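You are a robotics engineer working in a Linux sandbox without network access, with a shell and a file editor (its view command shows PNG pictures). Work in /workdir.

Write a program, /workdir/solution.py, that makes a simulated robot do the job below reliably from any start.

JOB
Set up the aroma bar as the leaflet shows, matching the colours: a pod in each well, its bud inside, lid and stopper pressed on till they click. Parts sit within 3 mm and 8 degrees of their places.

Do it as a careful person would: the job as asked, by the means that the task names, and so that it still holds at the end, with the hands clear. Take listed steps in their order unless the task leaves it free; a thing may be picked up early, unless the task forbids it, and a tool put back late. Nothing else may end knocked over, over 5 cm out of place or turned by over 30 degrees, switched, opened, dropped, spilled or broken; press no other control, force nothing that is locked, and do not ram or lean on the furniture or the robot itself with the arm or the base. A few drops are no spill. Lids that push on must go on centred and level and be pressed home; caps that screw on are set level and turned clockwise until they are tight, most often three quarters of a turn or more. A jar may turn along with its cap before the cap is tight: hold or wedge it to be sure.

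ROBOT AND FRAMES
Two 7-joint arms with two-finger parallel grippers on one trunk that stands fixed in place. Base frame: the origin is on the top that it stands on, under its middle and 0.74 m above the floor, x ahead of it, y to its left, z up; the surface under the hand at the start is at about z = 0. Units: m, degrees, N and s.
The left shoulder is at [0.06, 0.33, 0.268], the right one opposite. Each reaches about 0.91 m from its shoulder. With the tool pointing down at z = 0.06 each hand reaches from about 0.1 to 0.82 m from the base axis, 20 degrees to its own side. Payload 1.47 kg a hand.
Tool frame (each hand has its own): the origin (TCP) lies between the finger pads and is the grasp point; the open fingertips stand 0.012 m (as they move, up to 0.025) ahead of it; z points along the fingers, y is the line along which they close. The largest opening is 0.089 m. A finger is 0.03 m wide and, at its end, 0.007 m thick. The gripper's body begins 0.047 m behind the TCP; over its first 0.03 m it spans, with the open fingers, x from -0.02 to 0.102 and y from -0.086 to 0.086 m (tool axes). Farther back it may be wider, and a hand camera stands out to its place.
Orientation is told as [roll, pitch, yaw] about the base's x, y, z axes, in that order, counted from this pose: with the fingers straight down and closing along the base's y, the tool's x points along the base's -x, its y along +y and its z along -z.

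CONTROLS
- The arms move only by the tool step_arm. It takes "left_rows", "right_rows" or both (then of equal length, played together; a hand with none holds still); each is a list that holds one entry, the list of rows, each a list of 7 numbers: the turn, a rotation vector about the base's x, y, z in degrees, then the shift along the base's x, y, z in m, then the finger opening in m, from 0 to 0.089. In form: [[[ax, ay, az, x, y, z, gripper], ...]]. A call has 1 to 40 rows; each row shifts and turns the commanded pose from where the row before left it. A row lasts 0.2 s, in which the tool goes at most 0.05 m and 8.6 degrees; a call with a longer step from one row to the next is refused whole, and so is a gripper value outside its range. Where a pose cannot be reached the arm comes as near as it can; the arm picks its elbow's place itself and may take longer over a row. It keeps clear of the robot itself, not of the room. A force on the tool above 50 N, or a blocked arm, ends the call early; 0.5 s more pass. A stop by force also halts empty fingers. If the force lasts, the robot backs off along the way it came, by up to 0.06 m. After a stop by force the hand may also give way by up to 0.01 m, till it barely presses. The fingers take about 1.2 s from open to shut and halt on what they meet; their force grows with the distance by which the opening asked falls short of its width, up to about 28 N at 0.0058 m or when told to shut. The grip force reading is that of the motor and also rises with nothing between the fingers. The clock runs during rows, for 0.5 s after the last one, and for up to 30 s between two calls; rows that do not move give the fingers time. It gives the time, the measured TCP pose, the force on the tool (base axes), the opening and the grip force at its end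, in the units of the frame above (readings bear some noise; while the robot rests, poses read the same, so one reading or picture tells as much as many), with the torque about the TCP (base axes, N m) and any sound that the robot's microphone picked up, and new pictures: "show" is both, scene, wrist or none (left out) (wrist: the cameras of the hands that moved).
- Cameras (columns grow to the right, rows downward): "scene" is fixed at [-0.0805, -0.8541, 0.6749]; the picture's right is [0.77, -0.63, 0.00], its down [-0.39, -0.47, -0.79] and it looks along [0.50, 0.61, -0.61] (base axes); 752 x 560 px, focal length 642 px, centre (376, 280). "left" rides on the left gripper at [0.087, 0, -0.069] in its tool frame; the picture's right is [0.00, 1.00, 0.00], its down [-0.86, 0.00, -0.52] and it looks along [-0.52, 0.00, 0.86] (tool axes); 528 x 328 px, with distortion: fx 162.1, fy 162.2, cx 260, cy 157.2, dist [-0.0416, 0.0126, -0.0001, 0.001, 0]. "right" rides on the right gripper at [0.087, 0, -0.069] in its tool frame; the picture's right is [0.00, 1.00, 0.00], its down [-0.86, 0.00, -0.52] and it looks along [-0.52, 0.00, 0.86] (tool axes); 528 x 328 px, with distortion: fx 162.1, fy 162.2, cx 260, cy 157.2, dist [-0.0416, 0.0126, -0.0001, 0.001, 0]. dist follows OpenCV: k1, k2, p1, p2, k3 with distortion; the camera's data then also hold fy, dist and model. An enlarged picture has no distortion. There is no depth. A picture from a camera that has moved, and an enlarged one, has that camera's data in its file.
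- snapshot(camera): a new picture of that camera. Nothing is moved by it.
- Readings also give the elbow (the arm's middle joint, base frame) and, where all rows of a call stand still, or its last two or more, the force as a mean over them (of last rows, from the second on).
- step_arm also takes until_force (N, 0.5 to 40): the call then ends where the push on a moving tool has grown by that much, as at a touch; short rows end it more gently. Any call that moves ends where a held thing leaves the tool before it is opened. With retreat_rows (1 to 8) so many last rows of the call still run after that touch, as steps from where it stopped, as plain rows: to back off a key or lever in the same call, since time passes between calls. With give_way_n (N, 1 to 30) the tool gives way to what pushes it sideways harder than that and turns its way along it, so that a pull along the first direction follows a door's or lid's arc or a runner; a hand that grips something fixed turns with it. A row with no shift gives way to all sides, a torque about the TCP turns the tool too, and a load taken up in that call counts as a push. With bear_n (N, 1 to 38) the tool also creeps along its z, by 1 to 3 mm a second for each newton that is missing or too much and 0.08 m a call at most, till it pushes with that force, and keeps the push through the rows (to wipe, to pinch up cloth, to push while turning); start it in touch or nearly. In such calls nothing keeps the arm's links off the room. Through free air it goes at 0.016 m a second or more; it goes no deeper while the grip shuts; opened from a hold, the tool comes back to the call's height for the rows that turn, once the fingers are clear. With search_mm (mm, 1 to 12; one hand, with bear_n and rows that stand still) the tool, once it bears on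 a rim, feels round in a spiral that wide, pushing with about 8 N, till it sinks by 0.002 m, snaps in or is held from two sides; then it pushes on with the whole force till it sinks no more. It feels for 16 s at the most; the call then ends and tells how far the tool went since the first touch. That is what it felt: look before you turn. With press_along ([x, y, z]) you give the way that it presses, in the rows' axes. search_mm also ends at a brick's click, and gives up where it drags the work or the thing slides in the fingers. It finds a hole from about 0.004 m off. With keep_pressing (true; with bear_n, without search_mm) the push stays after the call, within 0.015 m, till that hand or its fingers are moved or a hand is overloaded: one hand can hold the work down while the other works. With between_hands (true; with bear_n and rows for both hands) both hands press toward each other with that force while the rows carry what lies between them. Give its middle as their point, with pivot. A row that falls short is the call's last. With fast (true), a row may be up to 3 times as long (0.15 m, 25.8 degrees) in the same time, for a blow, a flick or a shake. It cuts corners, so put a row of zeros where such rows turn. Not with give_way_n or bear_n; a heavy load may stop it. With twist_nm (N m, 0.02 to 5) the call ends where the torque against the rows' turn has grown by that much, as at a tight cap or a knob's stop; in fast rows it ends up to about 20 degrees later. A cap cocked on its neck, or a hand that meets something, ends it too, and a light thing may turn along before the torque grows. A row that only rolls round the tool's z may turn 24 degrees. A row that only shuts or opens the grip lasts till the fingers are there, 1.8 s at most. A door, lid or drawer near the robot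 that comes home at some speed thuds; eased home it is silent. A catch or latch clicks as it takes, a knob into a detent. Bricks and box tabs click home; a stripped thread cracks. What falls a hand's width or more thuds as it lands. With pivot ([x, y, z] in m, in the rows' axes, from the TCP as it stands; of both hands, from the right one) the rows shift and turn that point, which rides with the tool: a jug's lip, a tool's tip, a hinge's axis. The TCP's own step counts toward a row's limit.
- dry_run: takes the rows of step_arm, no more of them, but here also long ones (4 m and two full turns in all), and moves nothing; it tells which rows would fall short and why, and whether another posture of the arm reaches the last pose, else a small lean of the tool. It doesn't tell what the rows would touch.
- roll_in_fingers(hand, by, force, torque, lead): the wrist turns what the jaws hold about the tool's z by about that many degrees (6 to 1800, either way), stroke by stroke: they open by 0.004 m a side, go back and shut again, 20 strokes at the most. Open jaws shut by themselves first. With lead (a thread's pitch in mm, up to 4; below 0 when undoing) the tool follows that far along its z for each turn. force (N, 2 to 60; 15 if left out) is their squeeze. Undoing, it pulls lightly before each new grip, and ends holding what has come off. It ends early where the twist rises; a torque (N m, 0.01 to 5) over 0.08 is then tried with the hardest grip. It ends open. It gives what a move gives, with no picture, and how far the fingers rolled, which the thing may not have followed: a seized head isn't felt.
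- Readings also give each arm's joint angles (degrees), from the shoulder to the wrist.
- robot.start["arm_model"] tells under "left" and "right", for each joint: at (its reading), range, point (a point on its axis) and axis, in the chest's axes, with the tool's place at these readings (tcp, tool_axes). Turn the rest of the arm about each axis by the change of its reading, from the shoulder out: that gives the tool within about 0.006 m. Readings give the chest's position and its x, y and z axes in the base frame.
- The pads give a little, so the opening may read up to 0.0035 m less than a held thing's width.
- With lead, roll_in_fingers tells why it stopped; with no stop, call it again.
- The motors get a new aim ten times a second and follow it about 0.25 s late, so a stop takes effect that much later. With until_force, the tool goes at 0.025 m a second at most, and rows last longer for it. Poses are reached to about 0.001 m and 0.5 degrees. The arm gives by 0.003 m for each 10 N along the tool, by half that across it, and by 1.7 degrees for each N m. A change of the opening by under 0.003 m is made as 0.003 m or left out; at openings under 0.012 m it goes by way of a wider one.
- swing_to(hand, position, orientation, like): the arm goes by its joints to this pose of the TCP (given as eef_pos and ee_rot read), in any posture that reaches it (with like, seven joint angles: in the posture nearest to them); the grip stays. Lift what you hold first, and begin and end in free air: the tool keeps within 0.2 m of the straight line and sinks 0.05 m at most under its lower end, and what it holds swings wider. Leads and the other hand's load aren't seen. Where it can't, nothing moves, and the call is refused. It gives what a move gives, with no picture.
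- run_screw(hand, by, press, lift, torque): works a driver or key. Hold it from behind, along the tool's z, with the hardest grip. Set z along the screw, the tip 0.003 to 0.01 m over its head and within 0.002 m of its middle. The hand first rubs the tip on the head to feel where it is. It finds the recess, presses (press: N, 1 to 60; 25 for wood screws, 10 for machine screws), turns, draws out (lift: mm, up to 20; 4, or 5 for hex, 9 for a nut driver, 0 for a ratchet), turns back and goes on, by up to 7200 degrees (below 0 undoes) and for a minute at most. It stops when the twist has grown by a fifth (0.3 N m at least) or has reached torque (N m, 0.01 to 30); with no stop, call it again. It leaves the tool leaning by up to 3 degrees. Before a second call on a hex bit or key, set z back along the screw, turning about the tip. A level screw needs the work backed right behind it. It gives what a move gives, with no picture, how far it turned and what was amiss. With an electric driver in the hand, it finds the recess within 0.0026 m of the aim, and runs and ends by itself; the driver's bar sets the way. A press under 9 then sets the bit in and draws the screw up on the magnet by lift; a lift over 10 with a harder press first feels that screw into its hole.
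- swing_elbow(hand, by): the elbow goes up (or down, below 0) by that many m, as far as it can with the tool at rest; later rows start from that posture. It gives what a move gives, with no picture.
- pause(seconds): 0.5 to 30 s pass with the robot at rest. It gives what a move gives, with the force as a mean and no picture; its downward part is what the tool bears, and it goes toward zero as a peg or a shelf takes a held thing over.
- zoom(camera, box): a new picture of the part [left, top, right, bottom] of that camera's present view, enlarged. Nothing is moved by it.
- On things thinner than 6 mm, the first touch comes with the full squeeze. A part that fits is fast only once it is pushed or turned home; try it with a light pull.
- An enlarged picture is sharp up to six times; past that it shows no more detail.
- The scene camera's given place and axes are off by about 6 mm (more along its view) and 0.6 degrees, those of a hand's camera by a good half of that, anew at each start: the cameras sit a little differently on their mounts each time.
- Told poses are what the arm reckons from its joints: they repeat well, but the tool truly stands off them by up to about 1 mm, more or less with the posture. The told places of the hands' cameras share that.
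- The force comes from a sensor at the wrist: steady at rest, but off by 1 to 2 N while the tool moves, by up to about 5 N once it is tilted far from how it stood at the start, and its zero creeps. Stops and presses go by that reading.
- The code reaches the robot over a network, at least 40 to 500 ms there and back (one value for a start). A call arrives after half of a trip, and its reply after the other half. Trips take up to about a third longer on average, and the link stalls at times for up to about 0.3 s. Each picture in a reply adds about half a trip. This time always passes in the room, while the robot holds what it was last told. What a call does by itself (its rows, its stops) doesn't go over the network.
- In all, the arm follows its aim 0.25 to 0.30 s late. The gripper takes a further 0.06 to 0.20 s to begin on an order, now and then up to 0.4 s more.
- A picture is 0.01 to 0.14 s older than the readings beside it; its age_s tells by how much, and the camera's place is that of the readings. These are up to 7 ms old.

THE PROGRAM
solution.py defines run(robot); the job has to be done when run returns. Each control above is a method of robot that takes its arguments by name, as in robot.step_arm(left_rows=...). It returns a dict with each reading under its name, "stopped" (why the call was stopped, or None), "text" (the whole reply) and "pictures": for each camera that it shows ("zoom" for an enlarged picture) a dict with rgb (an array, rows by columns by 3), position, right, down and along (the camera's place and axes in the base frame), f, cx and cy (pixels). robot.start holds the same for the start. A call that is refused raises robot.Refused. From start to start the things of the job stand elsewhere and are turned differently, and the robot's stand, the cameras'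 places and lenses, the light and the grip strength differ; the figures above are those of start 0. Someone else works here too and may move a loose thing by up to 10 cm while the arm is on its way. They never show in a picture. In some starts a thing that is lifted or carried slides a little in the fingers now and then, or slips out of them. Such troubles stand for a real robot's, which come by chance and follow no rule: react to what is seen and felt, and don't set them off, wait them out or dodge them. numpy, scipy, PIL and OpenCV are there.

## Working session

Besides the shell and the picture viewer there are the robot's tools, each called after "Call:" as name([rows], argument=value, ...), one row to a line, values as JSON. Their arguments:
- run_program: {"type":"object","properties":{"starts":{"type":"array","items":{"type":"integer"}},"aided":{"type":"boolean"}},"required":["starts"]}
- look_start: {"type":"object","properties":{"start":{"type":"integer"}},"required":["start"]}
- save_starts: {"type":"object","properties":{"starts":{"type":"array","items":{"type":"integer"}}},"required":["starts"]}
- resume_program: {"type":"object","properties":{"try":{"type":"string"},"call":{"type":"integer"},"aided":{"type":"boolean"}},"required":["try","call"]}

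Start 0 reads:
clock: 0.0
left_eef_pos: [0.4625, 0.0144, 0.3374]
left_ee_rot: [-0.1, -0.1, 0.0]
left_wrist_force: [0.0, 0.0, 0.0]
left_torque: [0.0, 0.0, 0.0]
left_width: 0.0888
left_grip_force: 0.1
left_joint angles: [27.8, 6.6, 11.1, 91.2, -1.3, 82.2, -141.0]
left_elbow: [0.13, 0.2811, 0.5529]
right_eef_pos: [0.4052, -0.407, 0.2742]
right_ee_rot: [0.0, 0.0, 0.0]
right_wrist_force: [0.0, 0.0, 0.0]
right_torque: [0.0, 0.0, 0.0]
right_width: 0.0888
right_grip_force: 0.1
right_joint angles: [-60.1, -32.2, 38.6, 131.9, 20.1, 75.3, 148.6]
right_elbow: [0.0279, -0.2081, 0.5379]
chest position: [-0.0, 0.0001, 0.268]
chest axes: [[1.0, 0.0, 0.0], [0.0, 1.0, 0.0], [0.0, 0.0, 1.0]]
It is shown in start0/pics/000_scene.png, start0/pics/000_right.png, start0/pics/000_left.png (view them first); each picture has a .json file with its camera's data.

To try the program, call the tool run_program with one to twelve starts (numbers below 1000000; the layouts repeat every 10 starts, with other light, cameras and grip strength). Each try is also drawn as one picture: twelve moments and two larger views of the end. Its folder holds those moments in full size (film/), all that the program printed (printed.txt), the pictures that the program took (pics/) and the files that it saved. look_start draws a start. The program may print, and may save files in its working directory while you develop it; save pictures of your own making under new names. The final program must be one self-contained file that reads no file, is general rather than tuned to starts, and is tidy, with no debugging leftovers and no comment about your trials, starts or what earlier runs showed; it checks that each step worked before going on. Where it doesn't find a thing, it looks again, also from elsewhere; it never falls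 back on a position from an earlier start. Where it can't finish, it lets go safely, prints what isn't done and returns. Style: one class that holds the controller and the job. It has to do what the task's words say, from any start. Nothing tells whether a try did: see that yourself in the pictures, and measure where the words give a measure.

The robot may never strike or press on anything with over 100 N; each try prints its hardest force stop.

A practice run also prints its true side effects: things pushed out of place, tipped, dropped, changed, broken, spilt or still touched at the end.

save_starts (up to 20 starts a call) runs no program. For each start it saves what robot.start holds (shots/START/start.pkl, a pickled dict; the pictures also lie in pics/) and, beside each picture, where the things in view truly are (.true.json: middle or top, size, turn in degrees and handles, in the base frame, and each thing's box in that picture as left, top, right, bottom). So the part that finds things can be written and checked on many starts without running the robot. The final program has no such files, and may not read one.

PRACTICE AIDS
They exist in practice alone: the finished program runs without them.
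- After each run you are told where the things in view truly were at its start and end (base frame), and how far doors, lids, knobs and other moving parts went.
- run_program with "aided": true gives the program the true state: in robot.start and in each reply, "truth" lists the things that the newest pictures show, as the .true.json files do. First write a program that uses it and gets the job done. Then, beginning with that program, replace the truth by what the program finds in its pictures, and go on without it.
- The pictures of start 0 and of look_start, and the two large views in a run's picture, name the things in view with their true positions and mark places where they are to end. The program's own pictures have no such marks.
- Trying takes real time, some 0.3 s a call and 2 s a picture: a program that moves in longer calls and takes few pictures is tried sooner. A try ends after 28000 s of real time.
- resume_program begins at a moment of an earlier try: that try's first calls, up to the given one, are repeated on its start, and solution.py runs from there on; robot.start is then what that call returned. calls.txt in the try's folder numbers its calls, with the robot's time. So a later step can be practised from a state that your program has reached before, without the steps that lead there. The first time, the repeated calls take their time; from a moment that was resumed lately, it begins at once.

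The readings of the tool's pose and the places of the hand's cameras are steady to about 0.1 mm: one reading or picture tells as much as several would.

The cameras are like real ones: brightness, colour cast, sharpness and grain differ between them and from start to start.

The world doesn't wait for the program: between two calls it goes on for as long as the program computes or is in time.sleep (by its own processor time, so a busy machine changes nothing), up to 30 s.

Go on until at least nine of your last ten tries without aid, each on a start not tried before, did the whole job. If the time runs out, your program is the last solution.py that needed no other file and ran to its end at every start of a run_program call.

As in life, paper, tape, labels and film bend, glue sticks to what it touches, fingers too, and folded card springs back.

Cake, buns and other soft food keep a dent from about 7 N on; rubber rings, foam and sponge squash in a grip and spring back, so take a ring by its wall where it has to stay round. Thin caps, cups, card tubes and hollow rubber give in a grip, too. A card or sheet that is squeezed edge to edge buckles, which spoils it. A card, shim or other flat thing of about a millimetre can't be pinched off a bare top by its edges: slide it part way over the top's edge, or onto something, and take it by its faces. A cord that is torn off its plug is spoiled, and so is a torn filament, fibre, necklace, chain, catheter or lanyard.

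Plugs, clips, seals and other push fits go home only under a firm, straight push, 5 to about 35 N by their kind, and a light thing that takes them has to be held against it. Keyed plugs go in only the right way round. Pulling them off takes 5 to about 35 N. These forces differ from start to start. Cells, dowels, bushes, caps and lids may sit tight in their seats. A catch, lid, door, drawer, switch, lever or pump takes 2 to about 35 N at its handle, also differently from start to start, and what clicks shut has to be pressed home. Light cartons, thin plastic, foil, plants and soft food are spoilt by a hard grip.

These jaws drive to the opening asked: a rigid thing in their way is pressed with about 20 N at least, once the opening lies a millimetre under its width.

```bash
cd /workdir; ls -laR . | head -50; cat start0/pics/*.json; nproc; free -g; python3 -V
```

```text
.:
total 16
drwxr-xr-x  4 agent agent 4096 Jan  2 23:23 .
drwxr-xr-x 22 root  root  4096 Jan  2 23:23 ..
drwxr-xr-x  2 agent agent 4096 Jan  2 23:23 pics
drwxr-xr-x  3 agent agent 4096 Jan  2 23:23 start0

./pics:
total 8
drwxr-xr-x 2 agent agent 4096 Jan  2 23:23 .
drwxr-xr-x 4 agent agent 4096 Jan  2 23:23 ..

./start0:
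total 12
drwxr-xr-x 3 agent agent 4096 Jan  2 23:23 .
drwxr-xr-x 4 agent agent 4096 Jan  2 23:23 ..
drwxr-xr-x 2 agent agent 4096 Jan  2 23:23 pics

./start0/pics:
total 1232
drwxr-xr-x 2 agent agent   4096 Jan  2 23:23 .
drwxr-xr-x 3 agent agent   4096 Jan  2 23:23 ..
-rw-r--r-- 1 agent agent    271 Jan  1  1970 000_left.json
-rw-r--r-- 1 agent agent 277066 Jan  1  1970 000_left.png
-rw-r--r-- 1 agent agent    263 Jan  1  1970 000_right.json
-rw-r--r-- 1 agent agent 292831 Jan  1  1970 000_right.png
-rw-r--r-- 1 agent agent    200 Jan  1  1970 000_scene.json
-rw-r--r-- 1 agent agent 666678 Jan  1  1970 000_scene.png
{"position": [0.3765, 0.0141, 0.4077], "right": [0.0008, 1.0, -0.0013], "down": [0.8552, 0.0, 0.5183], "along": [0.5183, -0.0016, -0.8552], "f": 162.1, "cx": 260.0, "cy": 157.2, "fy": 162.2, "dist": [-0.0416, 0.0126, -0.0001, 0.001, 0], "model": "radial", "age_s": 0.046}{"position": [0.3188, -0.4086, 0.3436], "right": [-0.0, 1.0, -0.0001], "down": [0.856, 0.0, 0.517], "along": [0.517, -0.0, -0.856], "f": 162.1, "cx": 260.0, "cy": 157.2, "fy": 162.2, "dist": [-0.0416, 0.0126, -0.0001, 0.001, 0], "model": "radial", "age_s": 0.018}{"position": [-0.0805, -0.8541, 0.6749], "right": [0.7732, -0.6342, 0.0], "down": [-0.3883, -0.4733, -0.7907], "along": [0.5015, 0.6113, -0.6122], "f": 641.9, "cx": 376.0, "cy": 280.0, "age_s": 0.032}2
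               total        used        free      shared  buff/cache   available
Mem:               3           0           3           0           0           3
Swap:              0           0           0
Python 3.13.15
```

View /workdir/start0/pics/000_scene.png

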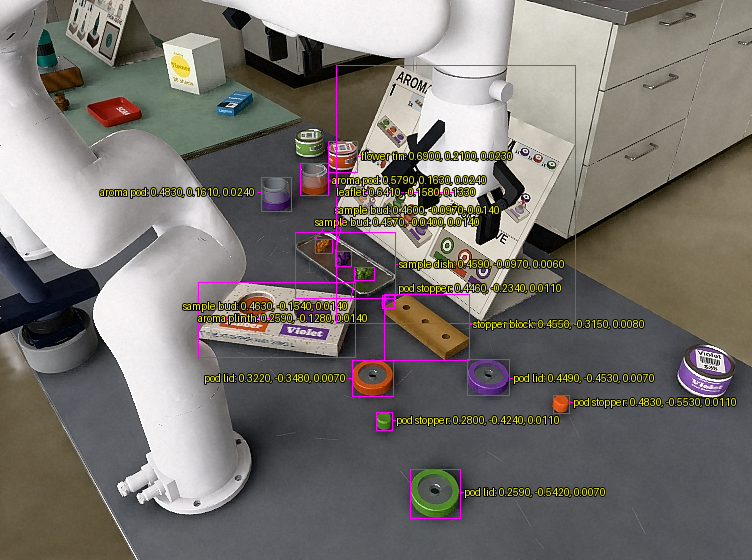

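View /workdir/start0/pics/000_right.png

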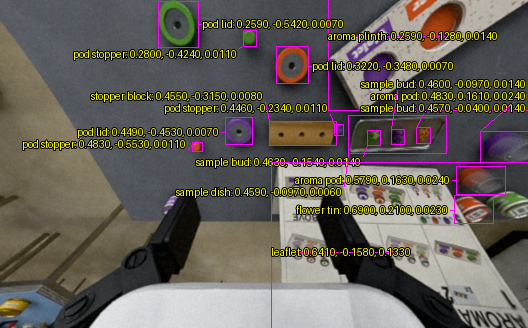

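View /workdir/start0/pics/000_left.png

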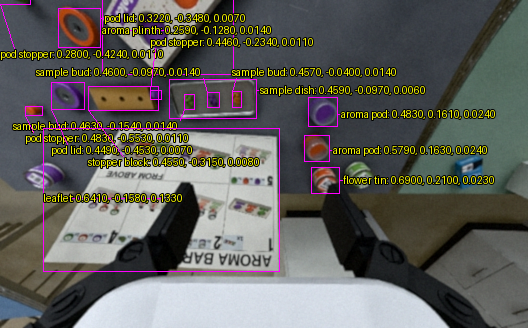

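Call:
save_starts(starts=[0,1,2,3,4,5,6,7,8,9,10,11,12,13,14,15,16,17,18,19])

```text
shots/0: start.pkl, pics/000_scene.true.json, pics/000_right.true.json, pics/000_left.true.json
shots/1: start.pkl, pics/000_scene.true.json, pics/000_right.true.json, pics/000_left.true.json
shots/2: start.pkl, pics/000_scene.true.json, pics/000_right.true.json, pics/000_left.true.json
shots/3: start.pkl, pics/000_scene.true.json, pics/000_right.true.json, pics/000_left.true.json
shots/4: start.pkl, pics/000_scene.true.json, pics/000_right.true.json, pics/000_left.true.json
shots/5: start.pkl, pics/000_scene.true.json, pics/000_right.true.json, pics/000_left.true.json
shots/6: start.pkl, pics/000_scene.true.json, pics/000_right.true.json, pics/000_left.true.json
shots/7: start.pkl, pics/000_scene.true.json, pics/000_right.true.json, pics/000_left.true.json
shots/8: start.pkl, pics/000_scene.true.json, pics/000_right.true.json, pics/000_left.true.json
shots/9: start.pkl, pics/000_scene.true.json, pics/000_right.true.json, pics/000_left.true.json
shots/10: start.pkl, pics/000_scene.true.json, pics/000_right.true.json, pics/000_left.true.json
shots/11: start.pkl, pics/000_scene.true.json, pics/000_right.true.json, pics/000_left.true.json
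shots/12: start.pkl, pics/000_scene.true.json, pics/000_right.true.json, pics/000_left.true.json
shots/13: start.pkl, pics/000_scene.true.json, pics/000_right.true.json, pics/000_left.true.json
shots/14: start.pkl, pics/000_scene.true.json, pics/000_right.true.json, pics/000_left.true.json
shots/15: start.pkl, pics/000_scene.true.json, pics/000_right.true.json, pics/000_left.true.json
shots/16: start.pkl, pics/000_scene.true.json, pics/000_right.true.json, pics/000_left.true.json
shots/17: start.pkl, pics/000_scene.true.json, pics/000_right.true.json, pics/000_left.true.json
shots/18: start.pkl, pics/000_scene.true.json, pics/000_right.true.json, pics/000_left.true.json
shots/19: start.pkl, pics/000_scene.true.json, pics/000_right.true.json, pics/000_left.true.json
```

```bash
cd /workdir; ls shots/0/pics; cat shots/0/pics/000_scene.true.json; echo; python3 -c "
import pickle
d=pickle.load(open('shots/0/start.pkl','rb'))
for k,v in d.items():
    if k=='pictures':
        for c,p in v.items(): print(c,{a:(b if a!='rgb' else b.shape) for a,b in p.items()})
    else: print(k,':',v)
"; pip list 2>/dev/null
```

```text
000_left.json
000_left.png
000_left.true.json
000_right.json
000_right.png
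000_right.true.json
000_scene.json
000_scene.png
000_scene.true.json
{"time_s": 0.0, "things": [{"name": "aroma plinth", "centre": [0.259, -0.128, 0.014], "size": [0.3, 0.116, 0.028], "yaw": -50.0, "tilt": 0, "foot_top_z": [0.0, 0.028], "box": [198, 282, 355, 357]}, {"name": "sample bud", "centre": [0.463, -0.154, 0.014], "size": [0.036, 0.023, 0.02], "yaw": -7.0, "tilt": 0, "foot_top_z": [0.004, 0.024], "box": [354, 267, 374, 280]}, {"name": "aroma pod", "centre": [0.579, 0.163, 0.024], "size": [0.056, 0.056, 0.048], "yaw": 42.0, "tilt": 0, "foot_top_z": [0.0, 0.048], "box": [300, 163, 328, 195]}, {"name": "sample bud", "centre": [0.457, -0.04, 0.014], "size": [0.036, 0.023, 0.02], "yaw": 5.0, "tilt": 0, "foot_top_z": [0.004, 0.024], "box": [315, 239, 332, 253]}, {"name": "aroma pod", "centre": [0.483, 0.161, 0.024], "size": [0.056, 0.056, 0.048], "yaw": 82.0, "tilt": 0, "foot_top_z": [0.0, 0.048], "box": [261, 177, 291, 211]}, {"name": "sample bud", "centre": [0.46, -0.097, 0.014], "size": [0.036, 0.023, 0.02], "yaw": 17.0, "tilt": 0, "foot_top_z": [0.004, 0.024], "box": [335, 251, 351, 266]}, {"name": "pod lid", "centre": [0.259, -0.542, 0.007], "size": [0.058, 0.058, 0.014], "yaw": 14.0, "tilt": 0, "foot_top_z": [0.0, 0.014], "box": [410, 469, 460, 518]}, {"name": "pod stopper", "centre": [0.28, -0.424, 0.011], "size": [0.02, 0.02, 0.021], "yaw": 68.0, "tilt": 0, "foot_top_z": [0.0, 0.021], "box": [376, 412, 392, 430]}, {"name": "pod lid", "centre": [0.322, -0.348, 0.007], "size": [0.058, 0.058, 0.014], "yaw": 71.0, "tilt": 0, "foot_top_z": [0.0, 0.014], "box": [352, 360, 393, 396]}, {"name": "pod stopper", "centre": [0.483, -0.553, 0.011], "size": [0.02, 0.02, 0.021], "yaw": 145.0, "tilt": 0, "foot_top_z": [0.0, 0.021], "box": [553, 395, 569, 413]}, {"name": "pod lid",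 "centre": [0.449, -0.453, 0.007], "size": [0.058, 0.058, 0.014], "yaw": -104.0, "tilt": 0, "foot_top_z": [0.0, 0.014], "box": [467, 359, 509, 395]}, {"name": "pod stopper", "centre": [0.446, -0.234, 0.011], "size": [0.02, 0.02, 0.021], "yaw": 177.0, "tilt": 180, "foot_top_z": [0.0, 0.021], "box": [382, 295, 394, 308]}, {"name": "stopper block", "centre": [0.455, -0.315, 0.008], "size": [0.14, 0.05, 0.016], "yaw": -90.0, "tilt": 0, "foot_top_z": [0.0, 0.016], "box": [384, 294, 469, 360]}, {"name": "leaflet", "centre": [0.641, -0.158, 0.133], "size": [0.42, 0.193, 0.265], "yaw": -93.0, "tilt": 0, "foot_top_z": [0.0, 0.265], "box": [336, 65, 575, 323]}, {"name": "sample dish", "centre": [0.459, -0.097, 0.006], "size": [0.2, 0.08, 0.011], "yaw": -87.0, "tilt": 0, "foot_top_z": [0.0, 0.011], "box": [295, 232, 395, 298]}, {"name": "flower tin", "centre": [0.69, 0.21, 0.023], "size": [0.066, 0.066, 0.045], "yaw": -118.0, "tilt": 0, "foot_top_z": [0.0, 0.045], "box": [328, 141, 357, 172]}]}
stopped : None
text : clock: 0.0
left_eef_pos: [0.4625, 0.0144, 0.3374]
left_ee_rot: [-0.1, -0.1, 0.0]
left_wrist_force: [0.0, 0.0, 0.0]
left_torque: [0.0, 0.0, 0.0]
left_width: 0.0888
left_grip_force: 0.1
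left_joint angles: [27.8, 6.6, 11.1, 91.2, -1.3, 82.2, -141.0]
left_elbow: [0.13, 0.2811, 0.5529]
right_eef_pos: [0.4052, -0.407, 0.2742]
right_ee_rot: [0.0, 0.0, 0.0]
right_wrist_force: [0.0, 0.0, 0.0]
right_torque: [0.0, 0.0, 0.0]
right_width: 0.0888
right_grip_force: 0.1
right_joint angles: [-60.1, -32.2, 38.6, 131.9, 20.1, 75.3, 148.6]
right_elbow: [0.0279, -0.2081, 0.5379]
chest position: [-0.0, 0.0001, 0.268]
chest axes: [[1.0, 0.0, 0.0], [0.0, 1.0, 0.0], [0.0, 0.0, 1.0]]
clock : 0.0
left_eef_pos : [0.4625, 0.0144, 0.3374]
left_ee_rot : [-0.1, -0.1, 0.0]
left_wrist_force : [0.0, 0.0, 0.0]
left_torque : [0.0, 0.0, 0.0]
left_width : 0.0888
left_grip_force : 0.1
left_joint angles : [27.8, 6.6, 11.1, 91.2, -1.3, 82.2, -141.0]
left_elbow : [0.13, 0.2811, 0.5529]
right_eef_pos : [0.4052, -0.407, 0.2742]
right_ee_rot : [0.0, 0.0, 0.0]
right_wrist_force : [0.0, 0.0, 0.0]
right_torque : [0.0, 0.0, 0.0]
right_width : 0.0888
right_grip_force : 0.1
right_joint angles : [-60.1, -32.2, 38.6, 131.9, 20.1, 75.3, 148.6]
right_elbow : [0.0279, -0.2081, 0.5379]
chest position : [-0.0, 0.0001, 0.268]
chest axes : [[1.0, 0.0, 0.0], [0.0, 1.0, 0.0], [0.0, 0.0, 1.0]]
scene {'position': array([-0.0805, -0.8541,  0.6749]), 'right': array([ 0.7732, -0.6342,  0.    ]), 'down': array([-0.3883, -0.4733, -0.7907]), 'along': array([ 0.5015,  0.6113, -0.6122]), 'f': 641.9, 'cx': 376.0, 'cy': 280.0, 'age_s': 0.032, 'rgb': (560, 752, 3)}
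right {'position': array([ 0.3188, -0.4086,  0.3436]), 'right': array([-0.e+00,  1.e+00, -1.e-04]), 'down': array([0.856, 0.   , 0.517]), 'along': array([ 0.517, -0.   , -0.856]), 'f': 162.1, 'cx': 260.0, 'cy': 157.2, 'fy': 162.2, 'dist': array([-0.0416,  0.0126, -0.0001,  0.001 ,  0.    ]), 'model': 'radial', 'age_s': 0.018, 'rgb': (328, 528, 3)}
left {'position': array([0.3765, 0.0141, 0.4077]), 'right': array([ 8.0e-04,  1.0e+00, -1.3e-03]), 'down': array([0.8552, 0.    , 0.5183]), 'along': array([ 0.5183, -0.0016, -0.8552]), 'f': 162.1, 'cx': 260.0, 'cy': 157.2, 'fy': 162.2, 'dist': array([-0.0416,  0.0126, -0.0001,  0.001 ,  0.    ]), 'model': 'radial', 'age_s': 0.046, 'rgb': (328, 528, 3)}
arm_model : {'left': {'at': [27.84, 6.59, 11.07, 91.23, -1.29, 82.19, -141.03], 'range': [[-175.0, 175.0], [-116.0, 118.0], [-175.0, 175.0], [-3.0, 181.0], [-175.0, 175.0], [-95.0, 178.0], [-175.0, 175.0]], 'point': [[0.06, 0.33, 0.0], [0.06, 0.33, 0.0], [0.0897, 0.3143, 0.2911], [0.1303, 0.2815, 0.2852], [0.4032, 0.0626, 0.3161], [0.4032, 0.0626, 0.3161], [0.4624, 0.0147, 0.2192]], 'axis': [[0.0, 0.0, -1.0], [0.467, 0.8843, 0.0], [-0.1015, 0.0536, -0.9934], [0.6271, 0.7787, -0.022], [-0.77, 0.6238, 0.134], [0.6295, 0.777, 0.0002], [-0.0016, 0.001, 1.0]], 'slides': [False, False, False, False, False, False, False], 'tcp': [0.4626, 0.0145, 0.0694], 'tool_axes': [[-1.0, 0.0008, -0.0016], [0.0008, 1.0, -0.001], [0.0016, -0.001, -1.0]]}, 'right': {'at': [-60.1, -32.23, 38.61, 131.85, 20.14, 75.29, 148.58], 'range': [[-175.0, 175.0], [-116.0, 118.0], [-175.0, 175.0], [-3.0, 181.0], [-175.0, 175.0], [-95.0, 178.0], [-175.0, 175.0]], 'point': [[0.06, -0.33, 0.0], [0.06, -0.33, 0.0], [-0.0179, -0.1945, 0.2479], [0.0278, -0.2083, 0.2698], [0.3403, -0.3676, 0.2532], [0.3403, -0.3676, 0.2532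], [0.4052, -0.4072, 0.1562]], 'axis': [[0.0, 0.0, 1.0], [0.8669, 0.4985, 0.0], [-0.2659, 0.4624, 0.8459], [0.4143, 0.8471, -0.3328], [0.8258, -0.5036, -0.254], [0.5207, 0.8537, 0.0002], [0.0001, 0.0002, -1.0]], 'slides': [False, False, False, False, False, False, False], 'tcp': [0.4052, -0.4071, 0.0064], 'tool_axes': [[-1.0, -0.0006, -0.0001], [-0.0006, 1.0, 0.0002], [0.0001, 0.0002, -1.0]]}}
```

```bash
cd /workdir; mkdir -p v; python3 -c "
from PIL import Image
for g in range(3):
    im=Image.new('RGB',(752*2,560*2))
    for i in range(4):
        s=g*4+i
        im.paste(Image.open(f'shots/{s}/pics/000_scene.png'),((i%2)*752,(i//2)*560))
    im.save(f'v/m{g}.png')
"
```

```text
(no output)
```

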